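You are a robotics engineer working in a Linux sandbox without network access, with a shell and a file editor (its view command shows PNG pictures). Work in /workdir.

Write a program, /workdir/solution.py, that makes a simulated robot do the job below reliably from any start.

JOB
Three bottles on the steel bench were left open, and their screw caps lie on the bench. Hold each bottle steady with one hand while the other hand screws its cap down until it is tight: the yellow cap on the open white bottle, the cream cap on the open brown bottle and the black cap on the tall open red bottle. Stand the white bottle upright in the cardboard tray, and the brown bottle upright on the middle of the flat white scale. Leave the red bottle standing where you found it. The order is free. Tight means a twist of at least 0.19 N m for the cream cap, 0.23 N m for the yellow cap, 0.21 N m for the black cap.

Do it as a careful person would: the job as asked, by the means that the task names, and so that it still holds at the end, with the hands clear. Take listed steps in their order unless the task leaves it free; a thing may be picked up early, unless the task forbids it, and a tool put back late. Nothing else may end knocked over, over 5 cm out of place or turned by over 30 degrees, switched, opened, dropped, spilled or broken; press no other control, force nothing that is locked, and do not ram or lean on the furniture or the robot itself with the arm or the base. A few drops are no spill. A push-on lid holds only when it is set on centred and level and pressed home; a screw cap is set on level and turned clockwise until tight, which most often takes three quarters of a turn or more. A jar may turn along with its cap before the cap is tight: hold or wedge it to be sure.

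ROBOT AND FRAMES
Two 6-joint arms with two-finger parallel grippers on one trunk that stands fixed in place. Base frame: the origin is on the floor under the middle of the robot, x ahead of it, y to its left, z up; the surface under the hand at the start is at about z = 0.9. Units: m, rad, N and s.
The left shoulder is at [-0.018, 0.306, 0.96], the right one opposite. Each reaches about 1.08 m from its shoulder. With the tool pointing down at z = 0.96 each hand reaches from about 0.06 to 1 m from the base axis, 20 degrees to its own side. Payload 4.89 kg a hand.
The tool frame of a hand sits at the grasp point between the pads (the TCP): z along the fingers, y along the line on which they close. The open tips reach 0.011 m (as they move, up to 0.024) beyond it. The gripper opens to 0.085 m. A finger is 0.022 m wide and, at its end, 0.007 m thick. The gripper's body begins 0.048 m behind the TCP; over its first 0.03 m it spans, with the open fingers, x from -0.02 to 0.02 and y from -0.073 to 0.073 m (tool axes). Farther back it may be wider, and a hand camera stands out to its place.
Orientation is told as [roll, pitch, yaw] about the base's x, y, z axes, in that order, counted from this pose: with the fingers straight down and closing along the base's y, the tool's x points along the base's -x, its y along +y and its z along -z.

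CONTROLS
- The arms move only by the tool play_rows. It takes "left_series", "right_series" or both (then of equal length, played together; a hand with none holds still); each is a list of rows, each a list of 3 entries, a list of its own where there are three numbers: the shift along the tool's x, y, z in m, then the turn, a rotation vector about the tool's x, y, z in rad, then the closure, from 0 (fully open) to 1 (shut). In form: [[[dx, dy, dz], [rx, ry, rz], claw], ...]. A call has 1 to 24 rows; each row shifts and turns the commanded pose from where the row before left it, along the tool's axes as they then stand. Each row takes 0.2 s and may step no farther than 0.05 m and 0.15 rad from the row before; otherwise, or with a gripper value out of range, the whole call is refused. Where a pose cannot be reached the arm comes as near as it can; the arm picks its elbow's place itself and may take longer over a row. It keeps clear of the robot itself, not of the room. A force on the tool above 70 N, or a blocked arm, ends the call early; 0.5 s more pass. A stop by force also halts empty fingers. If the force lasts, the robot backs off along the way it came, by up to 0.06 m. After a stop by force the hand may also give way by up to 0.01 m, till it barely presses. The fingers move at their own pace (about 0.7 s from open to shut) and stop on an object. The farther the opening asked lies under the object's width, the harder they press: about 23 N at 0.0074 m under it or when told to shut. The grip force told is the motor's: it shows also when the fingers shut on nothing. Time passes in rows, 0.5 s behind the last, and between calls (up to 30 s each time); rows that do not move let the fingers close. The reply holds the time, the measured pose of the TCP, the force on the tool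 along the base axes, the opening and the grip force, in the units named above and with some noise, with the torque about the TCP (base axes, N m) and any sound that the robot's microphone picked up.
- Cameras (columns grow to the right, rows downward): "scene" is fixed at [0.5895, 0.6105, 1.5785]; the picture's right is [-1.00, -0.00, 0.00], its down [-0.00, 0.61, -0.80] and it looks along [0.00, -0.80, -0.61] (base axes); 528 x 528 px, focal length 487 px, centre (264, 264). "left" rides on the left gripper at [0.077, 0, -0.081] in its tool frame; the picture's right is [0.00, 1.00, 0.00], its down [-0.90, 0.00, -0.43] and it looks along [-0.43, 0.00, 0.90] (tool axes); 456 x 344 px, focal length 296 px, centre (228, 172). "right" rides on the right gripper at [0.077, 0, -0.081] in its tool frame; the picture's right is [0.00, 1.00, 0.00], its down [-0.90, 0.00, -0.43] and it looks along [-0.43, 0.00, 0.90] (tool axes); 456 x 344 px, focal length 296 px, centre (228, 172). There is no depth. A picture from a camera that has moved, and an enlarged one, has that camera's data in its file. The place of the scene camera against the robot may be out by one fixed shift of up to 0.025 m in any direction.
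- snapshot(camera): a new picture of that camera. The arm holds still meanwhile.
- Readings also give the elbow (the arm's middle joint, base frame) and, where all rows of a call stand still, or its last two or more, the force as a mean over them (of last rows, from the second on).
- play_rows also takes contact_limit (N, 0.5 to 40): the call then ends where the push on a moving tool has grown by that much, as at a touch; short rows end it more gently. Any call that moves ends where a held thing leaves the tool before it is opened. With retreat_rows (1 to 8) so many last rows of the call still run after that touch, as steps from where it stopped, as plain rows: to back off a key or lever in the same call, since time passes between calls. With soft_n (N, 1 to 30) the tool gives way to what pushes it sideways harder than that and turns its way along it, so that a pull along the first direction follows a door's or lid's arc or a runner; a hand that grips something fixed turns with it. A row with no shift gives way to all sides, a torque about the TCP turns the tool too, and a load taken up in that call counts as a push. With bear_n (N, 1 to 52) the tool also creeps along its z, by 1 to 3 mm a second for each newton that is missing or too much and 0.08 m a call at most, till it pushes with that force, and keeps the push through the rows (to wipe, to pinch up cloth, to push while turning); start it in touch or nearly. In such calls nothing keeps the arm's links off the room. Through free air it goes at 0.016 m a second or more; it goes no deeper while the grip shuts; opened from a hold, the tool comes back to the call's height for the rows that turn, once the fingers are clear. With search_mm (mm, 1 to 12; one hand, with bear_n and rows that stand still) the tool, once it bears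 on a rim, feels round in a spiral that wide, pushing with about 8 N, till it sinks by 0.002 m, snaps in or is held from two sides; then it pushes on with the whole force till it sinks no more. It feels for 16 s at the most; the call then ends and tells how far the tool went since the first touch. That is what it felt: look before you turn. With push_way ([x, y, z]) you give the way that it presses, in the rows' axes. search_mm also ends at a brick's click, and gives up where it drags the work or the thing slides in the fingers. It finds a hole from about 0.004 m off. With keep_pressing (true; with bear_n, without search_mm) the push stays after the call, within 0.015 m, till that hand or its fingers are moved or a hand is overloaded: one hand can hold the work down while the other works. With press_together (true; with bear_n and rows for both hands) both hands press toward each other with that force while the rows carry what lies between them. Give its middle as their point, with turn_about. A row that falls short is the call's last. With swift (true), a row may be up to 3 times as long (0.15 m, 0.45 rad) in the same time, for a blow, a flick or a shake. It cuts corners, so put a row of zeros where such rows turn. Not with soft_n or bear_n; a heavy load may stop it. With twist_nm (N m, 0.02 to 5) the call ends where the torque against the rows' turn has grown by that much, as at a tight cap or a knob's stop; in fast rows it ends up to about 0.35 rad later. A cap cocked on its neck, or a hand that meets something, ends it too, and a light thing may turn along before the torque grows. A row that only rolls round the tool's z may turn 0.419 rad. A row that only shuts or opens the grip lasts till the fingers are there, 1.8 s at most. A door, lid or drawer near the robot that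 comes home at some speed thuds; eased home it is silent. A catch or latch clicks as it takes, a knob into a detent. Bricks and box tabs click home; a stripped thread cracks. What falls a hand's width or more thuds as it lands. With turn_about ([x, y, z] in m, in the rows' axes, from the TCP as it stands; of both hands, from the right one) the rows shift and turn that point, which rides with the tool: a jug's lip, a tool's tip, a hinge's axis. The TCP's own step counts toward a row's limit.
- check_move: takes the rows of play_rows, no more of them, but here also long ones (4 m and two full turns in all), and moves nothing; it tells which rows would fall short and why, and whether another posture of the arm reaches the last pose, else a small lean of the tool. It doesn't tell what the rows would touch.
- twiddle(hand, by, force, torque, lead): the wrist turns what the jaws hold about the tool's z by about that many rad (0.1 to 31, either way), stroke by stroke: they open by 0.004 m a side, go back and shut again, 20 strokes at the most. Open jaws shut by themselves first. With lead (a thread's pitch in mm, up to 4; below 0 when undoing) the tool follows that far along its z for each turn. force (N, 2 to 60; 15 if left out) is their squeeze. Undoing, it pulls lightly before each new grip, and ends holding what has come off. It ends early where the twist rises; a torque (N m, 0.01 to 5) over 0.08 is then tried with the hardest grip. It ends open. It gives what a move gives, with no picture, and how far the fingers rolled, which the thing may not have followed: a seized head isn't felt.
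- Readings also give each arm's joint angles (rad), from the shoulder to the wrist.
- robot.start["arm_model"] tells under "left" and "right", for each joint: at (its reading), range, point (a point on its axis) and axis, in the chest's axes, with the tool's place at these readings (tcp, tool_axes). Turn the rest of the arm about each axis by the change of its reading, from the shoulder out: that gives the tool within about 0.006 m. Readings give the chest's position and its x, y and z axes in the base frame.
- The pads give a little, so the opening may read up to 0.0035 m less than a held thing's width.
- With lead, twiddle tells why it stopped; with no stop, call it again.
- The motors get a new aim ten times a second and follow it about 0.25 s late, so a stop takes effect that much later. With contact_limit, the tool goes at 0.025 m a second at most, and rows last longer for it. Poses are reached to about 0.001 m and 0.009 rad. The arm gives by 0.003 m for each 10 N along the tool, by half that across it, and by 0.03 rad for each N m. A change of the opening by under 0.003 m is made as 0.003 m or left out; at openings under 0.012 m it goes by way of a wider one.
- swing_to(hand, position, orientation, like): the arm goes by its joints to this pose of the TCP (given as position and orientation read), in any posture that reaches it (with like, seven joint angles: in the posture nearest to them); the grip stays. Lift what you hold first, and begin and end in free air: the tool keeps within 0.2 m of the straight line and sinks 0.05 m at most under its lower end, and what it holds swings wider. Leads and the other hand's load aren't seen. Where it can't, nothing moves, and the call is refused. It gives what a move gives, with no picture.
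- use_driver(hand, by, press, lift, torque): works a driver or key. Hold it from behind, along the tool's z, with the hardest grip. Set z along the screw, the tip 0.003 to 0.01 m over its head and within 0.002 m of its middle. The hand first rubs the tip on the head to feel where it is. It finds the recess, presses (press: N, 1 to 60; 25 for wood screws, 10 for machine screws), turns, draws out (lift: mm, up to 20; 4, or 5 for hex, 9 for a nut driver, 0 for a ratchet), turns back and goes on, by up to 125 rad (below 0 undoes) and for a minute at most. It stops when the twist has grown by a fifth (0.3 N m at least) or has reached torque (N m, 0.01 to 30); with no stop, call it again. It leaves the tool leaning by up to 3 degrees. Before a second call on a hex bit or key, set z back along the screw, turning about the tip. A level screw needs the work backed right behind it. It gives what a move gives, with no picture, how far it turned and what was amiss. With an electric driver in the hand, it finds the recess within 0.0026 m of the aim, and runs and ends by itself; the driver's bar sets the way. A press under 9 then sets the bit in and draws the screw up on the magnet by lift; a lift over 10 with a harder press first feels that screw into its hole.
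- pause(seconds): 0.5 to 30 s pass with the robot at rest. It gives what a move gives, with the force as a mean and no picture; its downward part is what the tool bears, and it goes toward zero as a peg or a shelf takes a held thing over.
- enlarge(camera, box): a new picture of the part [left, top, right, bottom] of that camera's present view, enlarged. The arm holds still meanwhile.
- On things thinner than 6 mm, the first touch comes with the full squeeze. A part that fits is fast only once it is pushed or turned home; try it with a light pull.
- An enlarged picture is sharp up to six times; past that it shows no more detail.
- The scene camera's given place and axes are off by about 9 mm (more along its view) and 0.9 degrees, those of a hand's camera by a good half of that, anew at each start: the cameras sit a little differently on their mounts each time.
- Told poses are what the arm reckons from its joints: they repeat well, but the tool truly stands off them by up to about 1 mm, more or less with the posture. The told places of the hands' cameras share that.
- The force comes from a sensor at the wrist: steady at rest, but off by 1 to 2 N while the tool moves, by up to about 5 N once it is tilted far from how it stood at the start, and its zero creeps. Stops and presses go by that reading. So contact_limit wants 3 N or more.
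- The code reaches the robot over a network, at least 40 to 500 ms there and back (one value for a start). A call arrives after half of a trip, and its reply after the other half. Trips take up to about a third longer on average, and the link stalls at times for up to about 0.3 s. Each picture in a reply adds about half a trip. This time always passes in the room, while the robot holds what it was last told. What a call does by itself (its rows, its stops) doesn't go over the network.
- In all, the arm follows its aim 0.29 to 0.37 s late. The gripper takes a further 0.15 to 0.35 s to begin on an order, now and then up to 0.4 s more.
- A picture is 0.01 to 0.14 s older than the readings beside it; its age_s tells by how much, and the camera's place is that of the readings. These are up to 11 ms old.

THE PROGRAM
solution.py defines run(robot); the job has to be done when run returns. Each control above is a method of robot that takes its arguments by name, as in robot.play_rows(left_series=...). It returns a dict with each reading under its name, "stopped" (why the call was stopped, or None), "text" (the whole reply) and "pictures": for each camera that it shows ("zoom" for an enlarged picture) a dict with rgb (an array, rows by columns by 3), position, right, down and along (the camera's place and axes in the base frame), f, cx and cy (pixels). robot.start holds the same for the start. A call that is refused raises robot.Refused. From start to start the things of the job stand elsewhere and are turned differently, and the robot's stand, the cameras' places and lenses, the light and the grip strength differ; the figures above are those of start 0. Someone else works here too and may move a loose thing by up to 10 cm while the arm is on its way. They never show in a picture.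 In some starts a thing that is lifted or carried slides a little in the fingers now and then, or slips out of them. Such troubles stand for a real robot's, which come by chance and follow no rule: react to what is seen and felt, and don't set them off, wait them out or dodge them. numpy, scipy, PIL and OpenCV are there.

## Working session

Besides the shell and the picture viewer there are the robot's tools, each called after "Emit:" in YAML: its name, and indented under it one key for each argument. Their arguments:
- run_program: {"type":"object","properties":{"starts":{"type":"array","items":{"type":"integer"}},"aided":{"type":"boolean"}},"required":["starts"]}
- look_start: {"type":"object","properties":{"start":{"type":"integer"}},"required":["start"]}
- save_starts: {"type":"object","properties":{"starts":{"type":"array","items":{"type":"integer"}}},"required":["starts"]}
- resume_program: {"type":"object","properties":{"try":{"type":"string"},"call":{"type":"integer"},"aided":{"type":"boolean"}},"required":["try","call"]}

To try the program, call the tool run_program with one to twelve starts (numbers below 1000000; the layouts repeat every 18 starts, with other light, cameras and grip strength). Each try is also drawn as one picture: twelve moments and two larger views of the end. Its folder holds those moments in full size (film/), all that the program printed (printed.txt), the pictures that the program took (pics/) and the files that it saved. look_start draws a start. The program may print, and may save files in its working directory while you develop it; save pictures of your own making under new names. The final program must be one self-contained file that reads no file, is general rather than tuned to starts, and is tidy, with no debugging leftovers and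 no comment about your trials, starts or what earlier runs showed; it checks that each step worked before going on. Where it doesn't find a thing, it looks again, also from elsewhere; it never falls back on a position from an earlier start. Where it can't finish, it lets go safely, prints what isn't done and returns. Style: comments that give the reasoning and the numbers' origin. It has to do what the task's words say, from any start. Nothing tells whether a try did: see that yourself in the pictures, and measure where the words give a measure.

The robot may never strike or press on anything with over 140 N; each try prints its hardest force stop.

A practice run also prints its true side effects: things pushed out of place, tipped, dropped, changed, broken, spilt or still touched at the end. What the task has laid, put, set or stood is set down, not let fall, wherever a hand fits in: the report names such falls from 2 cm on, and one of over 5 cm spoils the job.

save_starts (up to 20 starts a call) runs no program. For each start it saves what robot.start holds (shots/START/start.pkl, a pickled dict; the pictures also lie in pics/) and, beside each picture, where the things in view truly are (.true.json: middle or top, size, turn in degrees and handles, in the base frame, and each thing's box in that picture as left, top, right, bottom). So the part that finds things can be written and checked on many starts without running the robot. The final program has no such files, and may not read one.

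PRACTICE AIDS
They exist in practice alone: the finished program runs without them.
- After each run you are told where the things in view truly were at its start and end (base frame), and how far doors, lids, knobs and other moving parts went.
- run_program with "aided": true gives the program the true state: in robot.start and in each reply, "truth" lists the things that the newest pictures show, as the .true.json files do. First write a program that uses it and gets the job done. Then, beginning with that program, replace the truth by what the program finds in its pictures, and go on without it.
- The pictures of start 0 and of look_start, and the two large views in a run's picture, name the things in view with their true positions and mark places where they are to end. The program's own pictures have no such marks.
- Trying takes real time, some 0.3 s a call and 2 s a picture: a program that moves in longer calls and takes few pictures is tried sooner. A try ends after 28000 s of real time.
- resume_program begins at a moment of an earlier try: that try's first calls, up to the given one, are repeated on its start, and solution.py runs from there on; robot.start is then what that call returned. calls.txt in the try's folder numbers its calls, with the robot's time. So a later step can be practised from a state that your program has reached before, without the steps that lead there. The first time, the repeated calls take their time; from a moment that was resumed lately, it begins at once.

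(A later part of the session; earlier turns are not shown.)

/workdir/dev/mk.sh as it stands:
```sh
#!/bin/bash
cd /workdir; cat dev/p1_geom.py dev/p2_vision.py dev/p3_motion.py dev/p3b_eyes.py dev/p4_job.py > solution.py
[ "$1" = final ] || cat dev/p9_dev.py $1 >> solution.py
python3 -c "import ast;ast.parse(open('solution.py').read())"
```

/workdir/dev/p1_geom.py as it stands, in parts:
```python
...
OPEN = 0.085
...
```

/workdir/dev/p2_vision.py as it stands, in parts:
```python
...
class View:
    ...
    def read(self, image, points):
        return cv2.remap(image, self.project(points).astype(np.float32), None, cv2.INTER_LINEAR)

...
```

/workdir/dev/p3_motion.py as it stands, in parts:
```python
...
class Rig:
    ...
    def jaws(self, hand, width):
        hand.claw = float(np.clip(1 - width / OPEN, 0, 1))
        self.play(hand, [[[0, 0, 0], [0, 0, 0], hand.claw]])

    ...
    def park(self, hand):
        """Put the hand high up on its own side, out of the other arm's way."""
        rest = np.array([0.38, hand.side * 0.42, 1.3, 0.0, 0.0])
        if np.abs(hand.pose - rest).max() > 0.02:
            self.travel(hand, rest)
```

```bash
cd /workdir; sed -n 1,340p dev/p4_job.py
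```

```text
# ---------------------------------------------------------------------------------------------
# Taking things up and putting them down
# ---------------------------------------------------------------------------------------------

# The fingers' middle line crosses the thing's axis at height over its foot, depth beyond the TCP.
# lean is the hand's while the thing stands upright, and width the thing's between the pads.
Grip = namedtuple("Grip", "height depth lean width")
# How far a bottle can slide down in a grip by its body before its shoulder leaves the pads, and
# in a grip by its top before the cap does.
BODY_SLIDE, TOP_SLIDE = 0.045, 0.018


def pinch(height, lean, width):
    """A grip with the finger ends, which then reach 5 mm past the axis; their corner dips as they lean."""
    return Grip(height + 0.01 * abs(np.sin(lean)), 0.0185, lean, width)


def cap_grip(cap, lean=0.0):
    """The tips stay 4 mm off the bench, and so clear of the bottle's shoulder when the cap is down."""
    return pinch(0.009, lean, 2 * CAPS[cap].radius)


def grip_pose(grip, place, yaw):
    return withdrawn(np.array([*on_axis(place, grip.height), yaw, grip.lean - place[4]]), grip.depth)


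def opening(width):
    """1 cm to spare on each side, so that the open fingers take no more room than they need."""
    return min(OPEN, width + 0.02)


def stand_off(pose):
    """Where a hand is clear of what it takes at this pose: level behind a bottle, else up along the fingers."""
    return shifted(pose, up=0.01, back=0.075) if pose[4] > 0.8 else withdrawn(pose, 0.06)


class Handling(Eyes):
    """Picks up caps, sets things down and stands up what has fallen over."""

    def __init__(self, robot):
        super().__init__(robot)
        self.origins = {}  # where each thing was first lifted from
        self.unsettled = set()  # what has been lifted and not been set down since
        self.upturned = set()  # caps that seem to lie on their heads

    def lift_hold(self, hand, name, width):
        self.shut_on(hand, name, width)
        self.origins.setdefault(name, self.places[name])
        self.unsettled.add(name)
        hand.take(name, load_balls(name, self.places[name], hand.pose))

    def reach_down(self, hand, name, pose):
        """Come down on a low thing by feel, in case a finger lands on it or on something beside it."""
        self.settle(hand, withdrawn(pose, 0.035))
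        if self.move(hand, pose, step=0.005, contact_limit=8):
            raise Setback(f"the fingers met something beside {TITLES[name]}")

    def let_go(self, hand):
        hand.take(None)
        self.jaws(hand, opening(hand.width))
        self.move(hand, stand_off(hand.pose), step=0.02)

    def plumb(self, hand, grip):
        """A bottle that has turned in the fingers would topple when let go: right it as far as there is room."""
        name, pivot = hand.holds, withdrawn(hand.pose, -grip.depth)
        tilt = self.view(hand).held_tilt(convex_parts(name, name in self.turned), pivot[:3], grip.height, pivot[3])
        for share in (1.0, 0.8, 0.6, 0.4) if tilt else ():
            pose = withdrawn(pivot + [0, 0, 0.01, 0, share * tilt], grip.depth)
            low = shifted(pose, up=-0.04)
            room = self.room(hand, [pose, low, stand_off(low)], hand_balls(opening(grip.width)), [name])
            if room.min() > self.TIGHTEST and self.reaches(hand, [pose, low]):
                self.move(hand, pose, turn=0.1)
                return

    def set_down(self, hand, grip, place):
        """Lower what the hand holds over this place until it touches, and only then let go."""
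        name, height = hand.holds, grip_pose(grip, place, 0.0)[2]
        if name in BOTTLES and not place[4]:
            self.plumb(hand, grip)
        # Feel on past the scale's height, in case that is gone. A touch that comes earlier than a
        # slide in the fingers can explain is on something else, such as the tray's rim.
        low = shifted(hand.pose, up=height - SCALE_TOP - 0.006 - hand.pose[2])
        if not self.move(hand, low, step=0.004, contact_limit=5) or hand.pose[2] > height + BODY_SLIDE:
            raise Setback(f"{TITLES[name]} did not come down where it should")
        self.places[name] = place
        self.unsettled.discard(name)
        self.let_go(hand)

    def grip_room(self, hand, name, grip, place, yaws):
        """The poses for a grip at these yaws, and the room that the open hand has on its way in to each."""
        poses = np.array([grip_pose(grip, place, yaw) for yaw in yaws])
        ways = np.array([np.linspace(pose, stand_off(pose), 3) for pose in poses])
        return poses, self.room(hand, ways, hand_balls(opening(grip.width)), [name], ()).min(1)

    def free_spot(self, name, room_at):
        """The nearest spot to the thing's origin where room_at gives 2 cm, or None.

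        Only the bench between the job's things is known to be bare, and to be there at all.
        """
        hull = ConvexHull([place[:2] for place in self.places.values()]).equations
        origin = self.origins.get(name, self.places[name])[:2]
        for reach in (0.0, 0.04, 0.06, 0.08, 0.11, 0.14, 0.18):
            spots = [xy for xy in origin + reach * heading(np.arange(16 if reach else 1) * np.pi / 8).T
                     if (hull[:, :2] @ xy + hull[:, 2]).max() < 0.035 and not self.resting(name, xy)[3]]
            rooms = [room_at(xy) for xy in spots]
            if max(rooms, default=0.0) > 0.02:
                return spots[np.argmax(rooms)]
        return None

    def cap_pose(self, hand, cap, place, lean):
        """The pose for taking a cap that has the most room and sight of it, and that room."""
        grip, yaws = cap_grip(cap, lean), hand.facing(place) + np.radians(np.arange(-150, 151, 10))
        poses = np.array([grip_pose(grip, place, yaw) for yaw in yaws])
        ways = np.array([[withdrawn(pose, by) for by in (0, 0.03, 0.06, 0.09, 0.15)] for pose in poses])
        room = np.minimum(self.room(hand, ways, hand_balls(opening(grip.width)), [cap]).min(1),
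                          self.sight(ways[:, 2], on_axis(place, CAPS[cap].height), [cap]))
        best = (room.clip(max=0.03) - 0.002 * np.abs(yaws)).argmax()
        return poses[best], room[best]

    def pick_cap(self, hand, cap):
        """Take a cap from straight above if there is room, else leaning away from what is in the way."""
        leans = np.radians((0, 20, 30, 40))
        for _ in range(5):
            self.stand_up(cap)
            self.park(self.other(hand))
            poses, rooms = zip(*(self.cap_pose(hand, cap, self.places[cap], lean) for lean in leans))
            best = 0 if rooms[0] >= 0.012 else np.minimum(rooms, 0.02).argmax()
            if rooms[best] < self.TIGHTEST:
                raise Setback(f"there is no room to take {TITLES[cap]}")
            grip = cap_grip(cap, leans[best])
            self.jaws(hand, opening(grip.width))
            self.travel(hand, stand_off(poses[best]))
            if self.look(hand, cap) < 0.005:
                self.reach_down(hand, cap, grip_pose(grip, self.places[cap], poses[best][3]))
                self.lift_hold(hand, cap, grip.width)
                return grip
        raise Setback(f"{TITLES[cap]} is not seen twice in one place")

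    def put_cap(self, hand):
        """Put a cap down where it can be taken again from straight above."""
        cap, lean = hand.holds, hand.taken_at[0][4]
        xy = self.free_spot(cap, lambda xy: self.cap_pose(hand, cap, self.resting(cap, xy), 0.0)[1])
        if xy is None:
            raise Setback(f"there is no free spot for {TITLES[cap]}")
        place = self.resting(cap, xy)
        self.travel(hand, shifted(self.cap_pose(hand, cap, place, lean)[0], up=0.015))
        self.set_down(hand, cap_grip(cap, lean), place)

    def fetch_cap(self, hand, cap):
        """End with the cap held in line with the tool, since the wrist is to turn it about that axis."""
        for _ in range(3):
            grip = self.pick_cap(hand, cap)
            self.move(hand, shifted(hand.pose, up=0.012 if grip.lean else 0.05), step=0.02)
            hand.check_hold()
            if not grip.lean:
                return
            self.put_cap(hand)
        raise Setback(f"{TITLES[cap]} cannot be taken from straight above")

    def turning_grips(self, name):
        """Grips for turning a thing over, each with the tilt that it is to be put down at, the best first.

        A hand that leans back over a lying thing and swings forward by a quarter turn stands it
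        up. Where it can't reach for that, it first lays the thing down nearer and pointing away.
        """
        if name in BOTTLES:
            # At its middle a bottle doesn't pivot by its weight; 8 mm keep the hand's body off it.
            # At more than 70 degrees of lean the wrist would come down on the bench.
            grip, standing = Grip(0.09, 0.008, 0.0, 0.067), (62, 70)
        else:
            grip, standing = cap_grip(name, np.pi / 4), (45,)
        if not self.places[name][4]:  # a cap on its head is laid on its side first
            return [(grip._replace(lean=-np.pi / 4), -QUARTER)]
        return ([(grip._replace(lean=np.radians(lean)), 0.0) for lean in standing]
                + [(grip._replace(lean=np.radians(lean)), QUARTER) for lean in (90, 120, 60)])

    def turning_room(self, hand, name, grip, tilt, load, xy):
        """The room for putting a thing down on this spot, and for standing it up from there if it is to lie."""
        yaw = hand.facing(xy)
        end = grip_pose(grip, self.resting(name, xy, yaw, tilt), yaw)
        poses = [end, stand_off(end), shifted(end, up=0.05)]
        if tilt > 0:
            poses.append(grip_pose(self.turning_grips(name)[0][0], self.resting(name, xy, yaw, tilt), yaw))
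        return self.room(hand, poses, np.vstack([hand_balls(opening(grip.width)), load]), [name], ()).min()

    def plan_turn(self, name):
        place = self.places[name]
        hands = sorted(self.hands, key=lambda hand: apart(place, hand.linkage.base))
        for (grip, tilt), hand in itertools.product(self.turning_grips(name), hands):
            facing = hand.facing(place)
            yaws = facing + (wrap(place[2:3] - facing) if place[4] else np.radians((0, -40, 40, -80, 80)))
            starts, room = self.grip_room(hand, name, grip, place, yaws)
            start = starts[room.clip(max=0.03).argmax()]
            if room.max() > self.TIGHTEST:
                load = load_balls(name, place, start)
                xy = self.free_spot(name, functools.partial(self.turning_room, hand, name, grip, tilt, load))
                if xy is not None:
                    return hand, grip, start, xy, tilt
        raise Setback(f"{TITLES[name]} has fallen over where it cannot be stood up")

    def stand_up(self, name):
        """Stand a thing up if it lies on its side or its head."""
        for _ in range(10):
            before = self.places[name]
            if not before[4] and name not in self.upturned:
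                return
            hand, grip, start, xy, tilt = self.plan_turn(name)
            self.park(self.other(hand))
            self.jaws(hand, opening(grip.width))
            clear = max(0.06, LOOSE[name].height / 2)  # enough to see all of it, and to swing it upright
            self.travel(hand, withdrawn(start, clear))
            if self.look(hand, name) > 0.006:
                continue
            place = self.places[name]
            self.reach_down(hand, name, grip_pose(grip, place, start[3] + wrap(place[2] - before[2])))
            self.lift_hold(hand, name, grip.width)
            self.move(hand, shifted(hand.pose, up=clear), step=0.02)
            yaw = hand.facing(xy)
            place = self.resting(name, xy, yaw, tilt)
            self.travel(hand, shifted(grip_pose(grip, place, yaw), up=BODY_SLIDE))
            hand.check_hold()
            self.set_down(hand, grip, place)
            # What was taken for the top of a cap on its head is its open end.
            self.places[name] = self.resting(name, xy, yaw, abs(tilt))
            self.upturned.discard(name)
        raise Setback(f"{TITLES[name]} cannot be stood up")


# ---------------------------------------------------------------------------------------------
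# Carrying bottles
# ---------------------------------------------------------------------------------------------

class Carrying(Handling):
    """Carries a bottle upright and low, so that one that slips out stays standing."""

    def __init__(self, robot):
        super().__init__(robot)
        self.tight = set()
        self.random = np.random.default_rng(0)

    def carry_grips(self, name):
        """By the top from above, or from the side by the body just over its middle, where it hangs steady."""
        bottle = BOTTLES[name]
        top = 2 * (CAPS[bottle.cap].radius if name in self.turned else bottle.neck)
        loose = name in self.turned and name not in self.tight
        grips = [pinch(bottle.height - 0.007, np.radians(lean), top) for lean in (0, 20, 35) if not loose]
        if name != "red":
            height = 0.136 if name == "white" else 0.11  # the white one above its waist, clear of the tray's rim
            grips += [Grip(height, 0.0035, np.radians(lean), 0.067) for lean in (55, 63)]
        return grips

    def low_path(self, name, grip, corners):
        """A path through the corners that steps up over the tray and the scale; and how long it is that high.

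        It stays as far off everything as the bottle can slide down in the fingers, since a foot
        that catches turns the bottle between the pads or drags the tray along.
        """
        poses = sample(corners, 0.02, 0.3)
        under = np.zeros(len(poses))
        for base, top in (("scale", SCALE_TOP), ("tray", TRAY_RIM)):
            if base in self.places:
                under[outside(base, self.places[base], poses[:, :2]) < BOTTLES[name].radius + 0.04] = top
        poses[:, 2] = corners[0][2] - self.places[name][3] + under + (BODY_SLIDE if grip.width > 0.05 else TOP_SLIDE)
        bends = np.linalg.norm(np.diff(poses, 2, axis=0), axis=1) > 1e-6
        return poses[np.concatenate([[True], bends, [True]])], (under > SCALE_TOP).sum()

    def carry_path(self, hand, name, grip, target):
        """The cheapest way to carry with this hand and grip: (cost, poses from taking to putting down)."""
        place, spread = self.places[name], np.radians(np.arange(-80, 81, 10))
        starts, start_room = self.grip_room(hand, name, grip, place, hand.facing(place) + spread)
        if name in NOT_ROUND:
            ends, end_room = self.grip_room(hand, name, grip, target, starts[:, 3] + wrap(target[2] - place[2]))
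            pairs = zip(starts, ends, np.minimum(start_room, end_room))
        else:
            ends, end_room = self.grip_room(hand, name, grip, target, hand.facing(target) + spread)
            pairs = [(a, b, min(u, v)) for a, u in zip(starts, start_room) for b, v in zip(ends, end_room)]
        pairs = sorted((pair for pair in pairs if pair[2] > self.TIGHTEST),
                       key=lambda pair: 0.006 * abs(pair[0][3] - pair[1][3]) - min(pair[2], 0.04))[:24]
        shape = np.vstack([hand_balls(grip.width), load_balls(name, place, starts[0])])
        best = (np.inf, None)
        # Each pair is tried straight, then with bends at random to get round the other bottles.
        for attempt in range(96 if pairs else 0):
            start, end, room = pairs[attempt % len(pairs)]
            via = (start + end) / 2
            if attempt >= len(pairs):
                via += self.random.normal(size=5) * (0.06, 0.06, 0, 0.3, 0)
            path, high = self.low_path(name, grip, [start, via, end])
            cost = 6 * max(0, 1 - room / self.ROOMY) ** 2 + 0.1 * high
            if cost + 1.3 * apart(start, end) < best[0]:
                cost += self.cost(hand, path, shape=shape, ignore=[name, "scale", "tray"], partner=())
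                if cost < best[0] and self.room(hand, path, hand_balls(grip.width), [name], ()).min() > 0:
                    best = (cost, [start, *path, end])
        return best

    def plan_carry(self, name, target):
        """All (hand, grip, path) that do it, the best first. A grip by the top is less safe and costs extra."""
        plans = []
        for hand, grip in itertools.product(self.hands, self.carry_grips(name)):
            cost, path = self.carry_path(hand, name, grip, target)
            if path:
                plans.append((cost + 1.5 * (grip.width < 0.05), hand, grip, path))
        return [plan[1:] for plan in sorted(plans, key=lambda plan: plan[0])]

    def approach(self, name, target):
        """Bring an open hand up to the bottle, by the first plan that the robot can follow to its end."""
        for hand, grip, path in self.plan_carry(name, target):
            self.park(self.other(hand))
            self.jaws(hand, opening(grip.width))
            way = self.way(hand, stand_off(path[0]), [*path, stand_off(path[-1])])
            if way:
                self.move(hand, *way)
                return hand, grip, path
        raise Setback(f"there is no clear way to carry {TITLES[name]}")

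    def haul(self, hand, grip, path, target):
        """Lift gently, carry at 0.1 m/s and set down."""
        try:
            for poses, step in ((path[1:2], 0.01), (path[2:-1], 0.02)):
                self.move(hand, *poses, step=step, turn=0.1)
                hand.check_hold()
            self.set_down(hand, grip, target)
        except Setback:
            if hand.still_holds():  # take it back to where it is known to stand safely
                poses = sample(path[1:-1], 0.02, 0.1)
                passed = np.linalg.norm(poses[:, :2] - hand.pose[:2], axis=1).argmin()
                self.move(hand, *poses[passed::-1], step=0.02)
            raise

    def carry(self, name, target):
        vouched = False
        for _ in range(4):
            self.stand_up(name)
            hand, grip, path = self.approach(name, target)
            before = self.places[name]
            try:
                if vouched or self.look(hand, name) < 0.008:
                    break
            except Setback:
```

```bash
cd /workdir; sed -n 341,660p dev/p4_job.py; cat dev/p9_dev.py
```

```text
                # It has been moved, or doesn't stand out from what is behind it. Straight up is
                # clear of it either way, and a look from above tells which.
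                self.move(hand, shifted(hand.pose, up=0.15))
                self.watch(name)
                vouched = apart(before, self.places[name]) < 0.01
        else:
            raise Setback(f"{TITLES[name]} is not seen twice in one place")
        self.move(hand, grip_pose(grip, self.places[name], path[0][3]), step=0.015)
        self.lift_hold(hand, name, grip.width)
        self.haul(hand, grip, path, target)


# ---------------------------------------------------------------------------------------------
# Screwing caps on
# ---------------------------------------------------------------------------------------------

def hold_pose(name, place, yaw, lean):
    """The hand that steadies a bottle: low on its body, with its own body 5 mm off it.

    The body's upper corner is 48 mm behind the TCP and 20 mm to the side, by the robot's description.
    """
    behind = BOTTLES[name].radius + 0.005 - (0.048 * np.sin(lean) - 0.02 * np.cos(lean))
    return shifted(np.array([*on_axis(place, 0.135 if name == "red" else 0.09), yaw, lean]), back=behind)


def rim_pose(name, place, yaw):
    """The hand whose cap just touches the bottle's rim."""
    top = mouth(name, place)
    return grip_pose(cap_grip(BOTTLES[name].cap), through(top, 0.0, 0.0, 0.0), yaw)


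class Capping(Carrying):
    """One hand holds a bottle while the other screws its cap down."""

    def hold_options(self, name, place, capper):
        """The least room that the two hands have at this bottle, and the holder's best yaw and lean."""
        holder, cap = self.other(capper), BOTTLES[name].cap
        if name in NOT_ROUND:  # only its flat sides fit between the fingers
            yaws = holder.facing(place) + wrap(place[2] + np.array([0, np.pi]) - holder.facing(place))
        else:
            yaws = holder.facing(place) + np.radians(np.arange(-70, 71, 10))
        over = [np.array([*(mouth(name, place) + (0, 0, up)), capper.facing(place), 0]) for up in (0.01, HOVER)]
        reach = self.room(capper, over, hand_balls(0.03), [name, cap], ()).min()
        # These leans keep the holder's wrist off the bench and under the other hand.
        holds = np.array([hold_pose(name, place, yaw, lean) for yaw in yaws for lean in np.radians((65, 57))])
        ways = np.array([[shifted(pose, up, back) for up, back in ((0, 0), (0, 0.035), (0, 0.07), (0.08, 0.07))]
                         for pose in holds])
        room = self.room(holder, ways, hand_balls(OPEN), [name, cap],
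                         capper.linkage.balls(over[0], hand_balls(0.03))).min(1)
        score = room.clip(max=0.04) - 0.004 * np.abs(holds[:, 3] - holder.facing(place) / 2) + 0.02 * holds[:, 4]
        best = score.argmax()
        return min(room[best], reach), holds[best, 3:]

    def plan_hold(self, name, place):
        """(room, hand) for the hand that is to do the screwing: the nearer one, if both have room."""
        options = [(self.hold_options(name, place, capper)[0], capper) for capper in self.hands]
        return max(options, key=lambda option: min(option[0], 0.025) - 0.001 * apart(place, option[1].linkage.base))

    def bring_in_reach(self, name):
        """Move a bottle that the two hands cannot both get at, by as little as will do and toward the robot."""
        here = self.places[name]
        turns = np.radians((0, -20, 20, -40, 40, -65, 65)) if name in NOT_ROUND else (0.0,)
        shifts = [reach * heading(way) for reach in (0.04, 0.08, 0.13, 0.2)
                  for way in np.radians(np.arange(90, 271, 30))] + [np.zeros(2)]
        nearest = min(place[0] for place in self.places.values())  # the bench reaches at least this far
        for shift, turn in sorted(itertools.product(shifts, turns),
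                                  key=lambda change: np.linalg.norm(change[0]) + 0.05 * abs(change[1])):
            spot = np.array([*(here[:2] + shift), here[2] + turn, 0.0, 0.0])
            if spot[0] > nearest and self.plan_hold(name, spot)[0] >= 0.025 and self.plan_carry(name, spot):
                self.carry(name, spot)
                return
        raise Setback(f"there is no place where both hands reach {TITLES[name]}")

    def hold(self, capper, name):
        """Take hold of the bottle with the free hand, while the one with the cap watches from above."""
        holder = self.other(capper)
        self.jaws(holder, OPEN)
        for _ in range(5):
            if self.places[name][4] or self.hold_options(name, self.places[name], capper)[0] < 0.008:
                raise Setback(f"{TITLES[name]} no longer stands where both hands reach it")
            turns = np.radians(np.arange(-60, 61, 15))
            poses, room = self.hovering(capper, name, turns)
            self.travel(capper, poses[(room - 0.003 * np.abs(turns)).argmax()])
            capper.check_hold()
            if self.look(capper, name) > 0.01:
                continue
            turn = self.hold_options(name, self.places[name], capper)[1]
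            self.travel(holder, shifted(hold_pose(name, self.places[name], *turn), back=0.07))
            if self.look(capper, name) < 0.005:
                self.move(holder, hold_pose(name, self.places[name], *turn), step=0.015)
                self.shut_on(holder, name, 2 * BOTTLES[name].thin)
                holder.take(name)
                return
        raise Setback(f"{TITLES[name]} is not seen twice in one place")

    def stroke_range(self, capper, name):
        """The yaws between which the hand can turn over the bottle, with its camera clear of the other hand."""
        place, cap = self.places[name], BOTTLES[name].cap
        yaws = capper.facing(place) + np.linspace(-2.8, 2.8, 57)
        poses = [shifted(rim_pose(name, place, yaw), up=0.004 - CAPS[cap].height) for yaw in yaws]
        room = self.room(capper, poses, hand_balls(0.045), [name, cap])
        for least in (0.015, 0.008, 0.003):
            runs, count = ndimage.label(room > least)
            if count:
                free = yaws[runs == 1 + np.bincount(runs)[1:].argmax()]
                if free[-1] - free[0] > 1.2:
                    return free[-1], free[0]
        raise Setback(f"there is no room to turn the hand over {TITLES[name]}")

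    def seat(self, capper, name, yaw):
        """Set the cap over the neck, or, where it is on already, bring the open fingers down round it."""
        cap = BOTTLES[name].cap
        self.move(capper, np.array([*(mouth(name, self.places[name]) + (0, 0, HOVER)), yaw, 0]))
        capper.check_hold()
        if self.look(capper, name) > 0.015:  # closing on it shifts a bottle by a few mm at most
            raise Setback(f"{TITLES[name]} is not seen in the hand that holds it")
        rim = rim_pose(name, self.places[name], yaw)
        if name in self.turned:
            self.jaws(capper, 2 * CAPS[cap].radius + 0.014)
            self.move(capper, shifted(rim, up=0.006 - CAPS[cap].height), step=0.01)
            return
        # Feel down slowly, from high enough for a cap that has slid in the fingers. A cap that is
        # over the neck sinks 10 mm or more before it meets the thread. One that stops short of
        # 5 mm is on the rim: press it, and then feel round for the neck.
        self.settle(capper, shifted(rim, up=0.018))
        self.move(capper, shifted(rim, up=0.003 - CAPS[cap].height), step=0.002, contact_limit=4)
        for options in ({}, {"search_mm": 6}):
            if capper.pose[2] > rim[2] - 0.005:
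                self.play(capper, [[[0, 0, 0], [0, 0, 0], 1.0]] * 4, bear_n=8, **options)
        capper.check_hold()
        if capper.pose[2] > rim[2] - 0.005:
            if cap in self.upset:  # its two ends look alike, so after a fall it may be the wrong way up
                self.upturned.add(cap)
            raise Setback(f"{TITLES[cap]} did not go over the neck")
        capper.take(None)
        self.turned[name] = 0.0

    def regrip(self, capper, name, centre, yaw):
        """Open, turn to the yaw and close on the cap again; tell what the wrist reads with no twist on it.

        Opening also lets a cap that was held askew settle level on the neck.
        """
        cap = BOTTLES[name].cap
        self.jaws(capper, 2 * CAPS[cap].radius + 0.014)
        self.move(capper, np.array([*centre, capper.pose[2], yaw, 0]))
        zero = capper.twist
        self.shut_on(capper, cap, 2 * CAPS[cap].radius)
        return zero

    def screw(self, capper, name, first, last):
        """Turn the cap clockwise in long strokes, bearing on it lightly, until it is tight."""
        tight, centre = CAPS[BOTTLES[name].cap].tight, capper.pose[:2]
        stroke = first - last - 0.6  # the rest is kept for the last small steps
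        count = int(np.ceil(stroke / 0.2))
        while self.turned[name] < 16:
            zero, twist = self.regrip(capper, name, centre, first), 0.0
            # The stop comes late, so it is set at half the twist asked for. The rest is done in
            # small steps and measured at rest. The reading is good to about 0.03 N m, so they go
            # on to twice that beyond the job's figure, and 0.04 N m beyond it counts as tight.
            if self.play(capper, [[[0, 0, 0], [0, 0, stroke / count], 1.0]] * count, bear_n=5, twist_nm=0.1):
                for _ in range(8):
                    self.play(capper, [[[0, 0, 0], [0, 0, 0.05], 1.0]])
                    twist = max(twist, capper.twist - zero)
                    if twist >= tight + 0.07:
                        break
            self.turned[name] += max(first - capper.pose[3], 0.3)
            if twist >= tight + 0.04:
                break
        # A cap takes three quarters of a turn or more. One that is stiff before 4 rad is cocked,
        # and one that still spins after two and a half turns hasn't found the thread.
        if not 4 < self.turned[name] < 16:
            self.unscrew(capper, name, centre, first, last)
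            raise Setback(f"{TITLES[BOTTLES[name].cap]} did not run down the thread")
        self.tight.add(name)

    def unscrew(self, capper, name, centre, first, last):
        """Turn a cap back off, rising with its thread (about 5 mm a turn), and lift it if it comes."""
        cap, back = BOTTLES[name].cap, min(self.turned[name], 8) + 1
        count = int(np.ceil(back / (first - last)))
        for _ in range(count):
            self.regrip(capper, name, centre, last)
            self.move(capper, capper.pose + [0, 0, 0.0008 * back / count, back / count, 0])
        self.turned[name] = 0.0
        if not self.move(capper, shifted(capper.pose, up=0.03), step=0.003, contact_limit=10):
            del self.turned[name]
            grip = cap_grip(cap)
            place = through(withdrawn(capper.pose, -grip.depth)[:3], grip.height, 0.0, 0.0)
            capper.take(cap, load_balls(cap, place, capper.pose))

    def cap_bottle(self, name):
        self.stand_up(name)
        if self.plan_hold(name, self.places[name])[0] < 0.012:
            self.bring_in_reach(name)
        capper = self.plan_hold(name, self.places[name])[1]
        holder = self.other(capper)
        self.park(holder)
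        self.calibrate(capper, name)
        if name not in self.turned:
            self.fetch_cap(capper, BOTTLES[name].cap)
        self.hold(capper, name)
        first, last = self.stroke_range(capper, name)
        self.seat(capper, name, first)
        self.screw(capper, name, first, last)
        self.let_go(capper)
        self.let_go(holder)


# ---------------------------------------------------------------------------------------------
# The whole job
# ---------------------------------------------------------------------------------------------

class Job(Capping):
    """Goes round the bottles until each is capped and seen standing in its place."""

    def stand(self, name):
        """Where a bottle is to end: in the middle of its goal, or where it was found."""
        goal = BOTTLES[name].goal
        return self.resting(name, self.places[goal]) if goal else self.origins.get(name, self.places[name])

    def astray(self, name):
        """Is it lying, turned or off its place, or has it only fallen there?"""
        place, spot = self.places[name], self.stand(name)
        turned = name in NOT_ROUND and abs(np.sin(place[2] - spot[2])) > 0.15
        leeway = 0.03 if name == "white" else 0.015  # the tray has room to spare; the scale's middle is asked for
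        return place[4] or turned or apart(place, spot) > leeway or name in self.unsettled

    def deliver(self, name):
        """Carry a bottle until it is seen standing in its place; tell how many carries that took."""
        goal = [BOTTLES[name].goal] if BOTTLES[name].goal else []
        for carried in range(4):
            near = apart(self.places[name], self.stand(name)) < 0.08
            self.watch(*goal, *([name] if near or not goal else []))
            if near and not self.astray(name):
                self.upset.discard(name)
                return carried
            if carried < 3:
                self.carry(name, self.stand(name))
        raise Setback(f"{TITLES[name]} does not come to stand in its place")

    def require(self, name):
        if name not in self.places:
            raise Setback(f"{TITLES[name]} is not found")
        if name in self.unseen:
            self.watch(name)

    def finish(self, name):
        """Do what is left to do for one bottle; tell whether that was nothing but a look."""
        bottle, was_open = BOTTLES[name], name not in self.tight
        if any(hand.holds for hand in self.hands):
            raise Setback("a hand is not free")
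        self.require(name)
        if was_open:
            if name not in self.turned:
                self.require(bottle.cap)
            self.cap_bottle(name)
        if bottle.goal:
            self.require(bottle.goal)
        return self.deliver(name) == 0 and not was_open

    def free(self, hand):
        """Get a hand clear without dropping anything. A cap stays in it until a spot for it has been seen."""
        name = hand.holds
        if name in CAPS and hand.still_holds():
            self.move(hand, shifted(hand.pose, up=0.03))
            return
        if hand.load.size:  # whatever it carried now is, or soon will be, under the hand
            self.places[name] = self.resting(name, hand.pose, self.places[name][2])
            if name in BOTTLES and hand.width > 0.02:
                self.move(hand, shifted(hand.pose, up=BENCH + 0.03 - hand.pose[2]), step=0.004, contact_limit=5)
        if hand.claw == 1 or self.room(hand, [hand.pose])[0] < 0.01:
            self.let_go(hand)

    def recover(self, name):
        """After a setback at this bottle: clear the hands, the upper one first, and look the bench over."""
        cap = BOTTLES[name].cap
        self.upset.add(name)
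        if not any(hand.holds == cap and hand.still_holds() for hand in self.hands):
            self.upset.add(cap)
        hands = sorted(self.hands, key=lambda hand: -hand.pose[2])
        for step, hand in itertools.product((self.free, self.park), hands):
            with contextlib.suppress(Setback):
                step(hand)
        self.survey()
        for hand in hands:
            if hand.holds in CAPS:
                with contextlib.suppress(Setback):
                    self.park(self.other(hand))
                    hand.check_hold()
                    self.put_cap(hand)

    def work(self):
        self.survey(self.first_views())
        troubles = {}
        # Work at one bottle could disturb another, so the job ends with a round that only looks.
        for _ in range(6):
            untouched = []
            for name in BOTTLES:
                try:
                    untouched.append(self.finish(name))
                    troubles.pop(name, None)
                except Setback as setback:
                    troubles[name] = setback
                    print(f"Looking again, since {setback}.")
                    self.recover(name)
            if all(untouched) and not troubles:
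                break
        for hand in self.hands:
            with contextlib.suppress(Setback):
                self.park(hand)
        for name, setback in troubles.items():
            lack = "is not seen standing in its place" if name in self.tight else "is not capped tight"
            print(f"Not done: {TITLES[name]} {lack}, since {setback}.")


def run(robot):
    Job(robot).work()


# ======== dev tail ========
import pickle, time, traceback, functools
LOG = []; TRUTH = {}; RAW = {}; T = [0.0]
def log(*a):
    with open("log.txt", "a") as f:
        print(f"{T[0]:6.1f}", " ".join(str(np.round(x, 3).tolist() if isinstance(x, (np.ndarray, float, np.floating)) else x) for x in a), file=f)
NAMES={'fabric whitener bottle':'white','pine disinfectant bottle':'brown','red floor cleaner bottle':'red','display tray':'tray','kitchen scale pan':'scale','black cap':'black','cream cap':'cream','yellow cap':'yellow'}
def take_truth(self, reply):
    for th in reply.get("truth", []):
        if th["name"] in NAMES:
            n = NAMES[th["name"]]; p = th.get("centre", th.get("top"))
            foot = th["foot_top_z"][0] - BENCH if "foot_top_z" in th else 0.0
            new = np.array([p[0], p[1], np.radians(th["yaw"]) + (np.pi / 2 if n == "scale" else 0), foot, 0])
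            if n in TRUTH and n in self.on_bench() and np.linalg.norm(new[:2] - TRUTH[n][:2]) > 0.008 and np.linalg.norm(new[:2] - self.places.get(n, new)[:2]) > 0.02 and n not in [h.holds for h in self.hands]:
                log("TRUTH MOVED", n, TRUTH[n], new, th.get("tilt"))
            TRUTH[n] = new; RAW[n] = th
_call = Rig.call; N = [0]
def call(self, control, **options):
    reply = _call(self, control, **options); N[0] += 1
    T[0] = reply.get("time_s", T[0]); take_truth(self, reply)
    odd = [k for k in reply if not k.startswith(("left", "right", "chest", "text", "truth", "pict", "stopped", "time", "taken", "the left", "the right", "every row")) and "times;" not in k]
    opts = {k: v for k, v in options.items() if not k.endswith("series")}
    if control == "check_move":
        if "fall short" in reply["text"]: log("CHECK", reply["text"][:160])
    elif odd or (control == "play_rows" and (opts or reply.get("stopped"))):
        h = self.hands["right_series" in options]
        log("ODD" if odd or not opts or "left the tool" in str(reply.get("stopped")) else "  play", N[0], h.name, opts, str(reply.get("stopped"))[14:90], h.pose * (1e3, 1e3, 1e3, 1, 1), "w", h.width, "F", reply[h.name + "_ft_force"], "M", h.twist, {k: reply[k] for k in odd} or "")
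    return reply
Rig.call = call
_view = Eyes.view
def view(self, hand, picture=None):
    if picture: take_truth(self, self.robot.start)
    pic = picture or self.call("snapshot", camera=hand.name)["pictures"][hand.name]
    n = len(LOG) + 1
    cv2.imwrite(f"v{n:03d}.png", np.ascontiguousarray(pic["rgb"][:, :, ::-1]))
    LOG.append(dict(n=n, tag=traceback.extract_stack()[-3].name, cam=hand.name, pic={k: v for k, v in pic.items() if k != "rgb"}, truth=dict(TRUTH), raw=dict(RAW), mount=hand.mount.copy(),
                    places={k: v.copy() for k, v in self.places.items()}, turned=dict(self.turned), upset=set(self.upset), hands={h.name: dict(pose=h.pose, axes=h.axes, width=h.width, holds=h.holds, load=h.load) for h in self.hands}))
    pickle.dump(LOG, open("views.pkl", "wb"))
    return _view(self, hand, pic)
Eyes.view = view
def err(self, n):
    return np.round((self.places[n][:2] - TRUTH[n][:2]) * 1e3, 1).tolist() if n in TRUTH and n in self.places else ""
_notice = Eyes.notice
def notice(self, view, targets):
    before = dict(self.places); t = time.process_time()
    try:
        return _notice(self, view, targets)
    finally:
        for n, p in self.places.items():
            if p is not before[n] or n in targets:
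                s = self.refit(view, n)
                log("  look" if n in targets else "NOTICED", f"v{len(LOG)}", n, p, "shift", round(float(np.linalg.norm(p[:2] - before[n][:2])) * 1e3, 1), "match", s.match, "seen", s.seen, "err", err(self, n), "cpu", round(time.process_time() - t, 1))
Eyes.notice = notice
def traced(cls, name, after=None):
    fn = getattr(cls, name)
    @functools.wraps(fn)
    def w(self, *a, **k):
        log(name, f"#{N[0]}", *[x.name if isinstance(x, Hand) else x for x in a if isinstance(x, (Hand, str, float, np.floating))])
        try:
            r = fn(self, *a, **k)
        except Setback as s:
            log("SETBACK in", name, str(s)); raise
        if after: log("  ->", name, *after(self, r, *a))
        return r
    setattr(cls, name, w)
traced(Eyes, "survey", lambda s, r, *a: [f"v{len(LOG)}", {k: (np.round(v, 3).tolist(), err(s, k)) for k, v in s.places.items()}, "UNSEEN" if s.unseen else "", s.unseen or ""])
traced(Eyes, "calibrate", lambda s, r, h, n: [h.mount * 1e3])
traced(Job, "screw", lambda s, r, h, n, *a: [s.turned[n], h.twist, h.pose[2] - mouth(n, s.places[n])[2]])
traced(Job, "approach", lambda s, r, *a: [r[0].name, np.array(r[1]), np.array(r[2])])
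_lg = Job.let_go
def let_go(self, hand):
    if hand.load.size and hasattr(self, "_h"): log("  -> haul slid", (hand.pose[2] - self._h) * 1e3)
    _lg(self, hand)
Job.let_go = let_go
_sd = Job.set_down
def set_down(self, hand, grip, place):
    self._h = grip_pose(grip, place, 0.0)[2]; _sd(self, hand, grip, place)
Job.set_down = set_down
_ht = View.held_tilt
def held_tilt(self, *a):
    r = _ht(self, *a); log("ODD TILT" if r else "  tilt", f"v{len(LOG)}", np.degrees(r)); return r
View.held_tilt = held_tilt
traced(Job, "plan_turn", lambda s, r, *a: [r[0].name, np.array(r[1]), r[2], r[3], r[4]])
for _n in ("pick_cap", "put_cap", "hold", "seat", "unscrew", "bring_in_reach", "carry", "haul", "recover", "finish"): traced(Job, _n)
traced(Eyes, "watch")
traced(Job, "cap_bottle")
_ph = Job.bring_in_reach
def bir(self, name):
    log("BRING room", self.plan_hold(name, self.places[name])[0] * 1e3); return _ph(self, name)
Job.bring_in_reach = bir
def run(robot):
    t = time.process_time()
    job = Job(robot)
    try:
        job.work()
    finally:
        log("END cpu", time.process_time() - t, "calls", N[0], "views", len(LOG))
```

```bash
cd /workdir; python3 - <<'E'
p='dev/p4_job.py'
s=open(p).read()
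s=s.replace('''    def recover(self, name):
        """After''','''    def retire(self, hand):
        self.park(hand)
        if not hand.holds:  # wide open, the fingers hide the least from their camera
            self.jaws(hand, OPEN)

    def recover(self, name):
        """After''')
s=s.replace("itertools.product((self.free, self.park), hands)","itertools.product((self.free, self.retire), hands)")
open(p,'w').write(s)
E
awk 'length>120' dev/p1_geom.py dev/p2_vision.py dev/p3_motion.py dev/p3b_eyes.py dev/p4_job.py; dev/mk.sh final; cd dev; (timeout 500 python3 plans.py | tail -60) & (cd /workdir; timeout 550 python3 dev/fake.py 0 3 early | tail -20); wait
```

```text
0 white l 41 cap 57 | -> 6 l 55 w0.067 | brown r 41 cap 57 | -> 4 r 55 w0.067 | red r 45 cap 55 2.1
1 white l 45 cap 57 | -> 6 l 55 w0.067 | brown r 41 cap 57 | -> 2 r 35 w0.03 | red r 62 cap 54 2.2
2 white l 42 cap 38 | -> 6 l 55 w0.067 | brown r 40 cap 57 | -> 5 l 55 w0.067 | red r 51 cap 11 2.0
3 white l 26 cap 57 | -> 4 l 55 w0.067 | brown r 37 cap 57 | -> 4 l 55 w0.067 | red r 13 cap 37 1.9
4 white l 41 cap 57 | -> 3 l 63 w0.067 | brown r 41 cap 57 | -> 5 l 55 w0.067 | red r 32 cap 58 2.0
5 white r 40 cap 45 | -> 5 l 55 w0.067 | brown r 41 cap -8 | -> 7 l 55 w0.067 | red r 51 cap -8 2.0
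6 white l 49 cap 57 | -> 4 l 63 w0.067 | brown l 42 cap 51 | -> 6 l 55 w0.067 | red r 65 cap 52 2.6
7 white l 41 cap 57 | -> 3 l 55 w0.067 | brown r 40 cap 57 | -> 6 l 63 w0.067 | red r 42 cap 57 2.5
8 white l 40 cap 42 | -> 3 l 55 w0.067 | brown r 40 cap 56 | -> 2 r 35 w0.03 | red r 66 cap 58 2.3
9 white l 46 cap 57 | -> 4 l 55 w0.067 | brown l 43 cap 57 | -> 5 l 55 w0.067 | red r 40 cap 2 2.8
10 white l 23 cap 57 | -> 3 l 55 w0.067 | brown l 42 cap -2 | -> 5 l 63 w0.067 | red r 54 cap -5 2.5
11 white l 39 cap 50 | -> 3 l 63 w0.067 | brown r 25 cap 49 | -> 1 r 35 w0.03 | red r 53 cap 47 1.7
12 white l 45 cap 57 | -> 2 l 55 w0.067 | brown r 41 cap 38 | -> 1 r 35 w0.03 | red r 60 cap 50 2.2
13 white l 29 cap 57 | -> 3 l 55 w0.067 | brown r 40 cap -4 | -> 4 l 55 w0.067 | red r 61 cap -4 2.4
14 white l 29 cap 57 | -> 3 l 55 w0.067 | brown r 23 cap 49 | -> 3 l 63 w0.067 | red r 55 cap 5 2.4
15 white r 37 cap 57 | -> 2 l 63 w0.067 | brown r 41 cap 50 | -> 4 l 63 w0.067 | red r 56 cap 9 2.1
16 white l 42 cap 57 | -> 8 l 63 w0.067 | brown r 42 cap 32 | -> 7 l 63 w0.067 | red r 44 cap 5 2.0
17 white l 43 cap 57 | -> 4 l 63 w0.067 | brown l 42 cap 57 | -> 5 l 63 w0.067 | red r 71 cap 58 1.3
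0 0 ok ('cream', [0.054, 0.014], 0) calls 126 cpu 27  
1 1 ok ('tray', [0.06, 0.076], 0) calls 126 cpu 30  
2 2 ok ('black', [0.023, -0.053], 0) calls 137 cpu 28  
```

```bash
cd /workdir; dev/mk.sh final; grep -c "dev tail" solution.py; md5sum solution.py; cp solution.py dev/old/final_v1.py; wc -l solution.py; python3 -m pyflakes solution.py 2>&1 | head
```

```text
0
0bf5797d6e194a564e4fd2278b523342  solution.py
1642 solution.py
python3.13: No module named pyflakes
```

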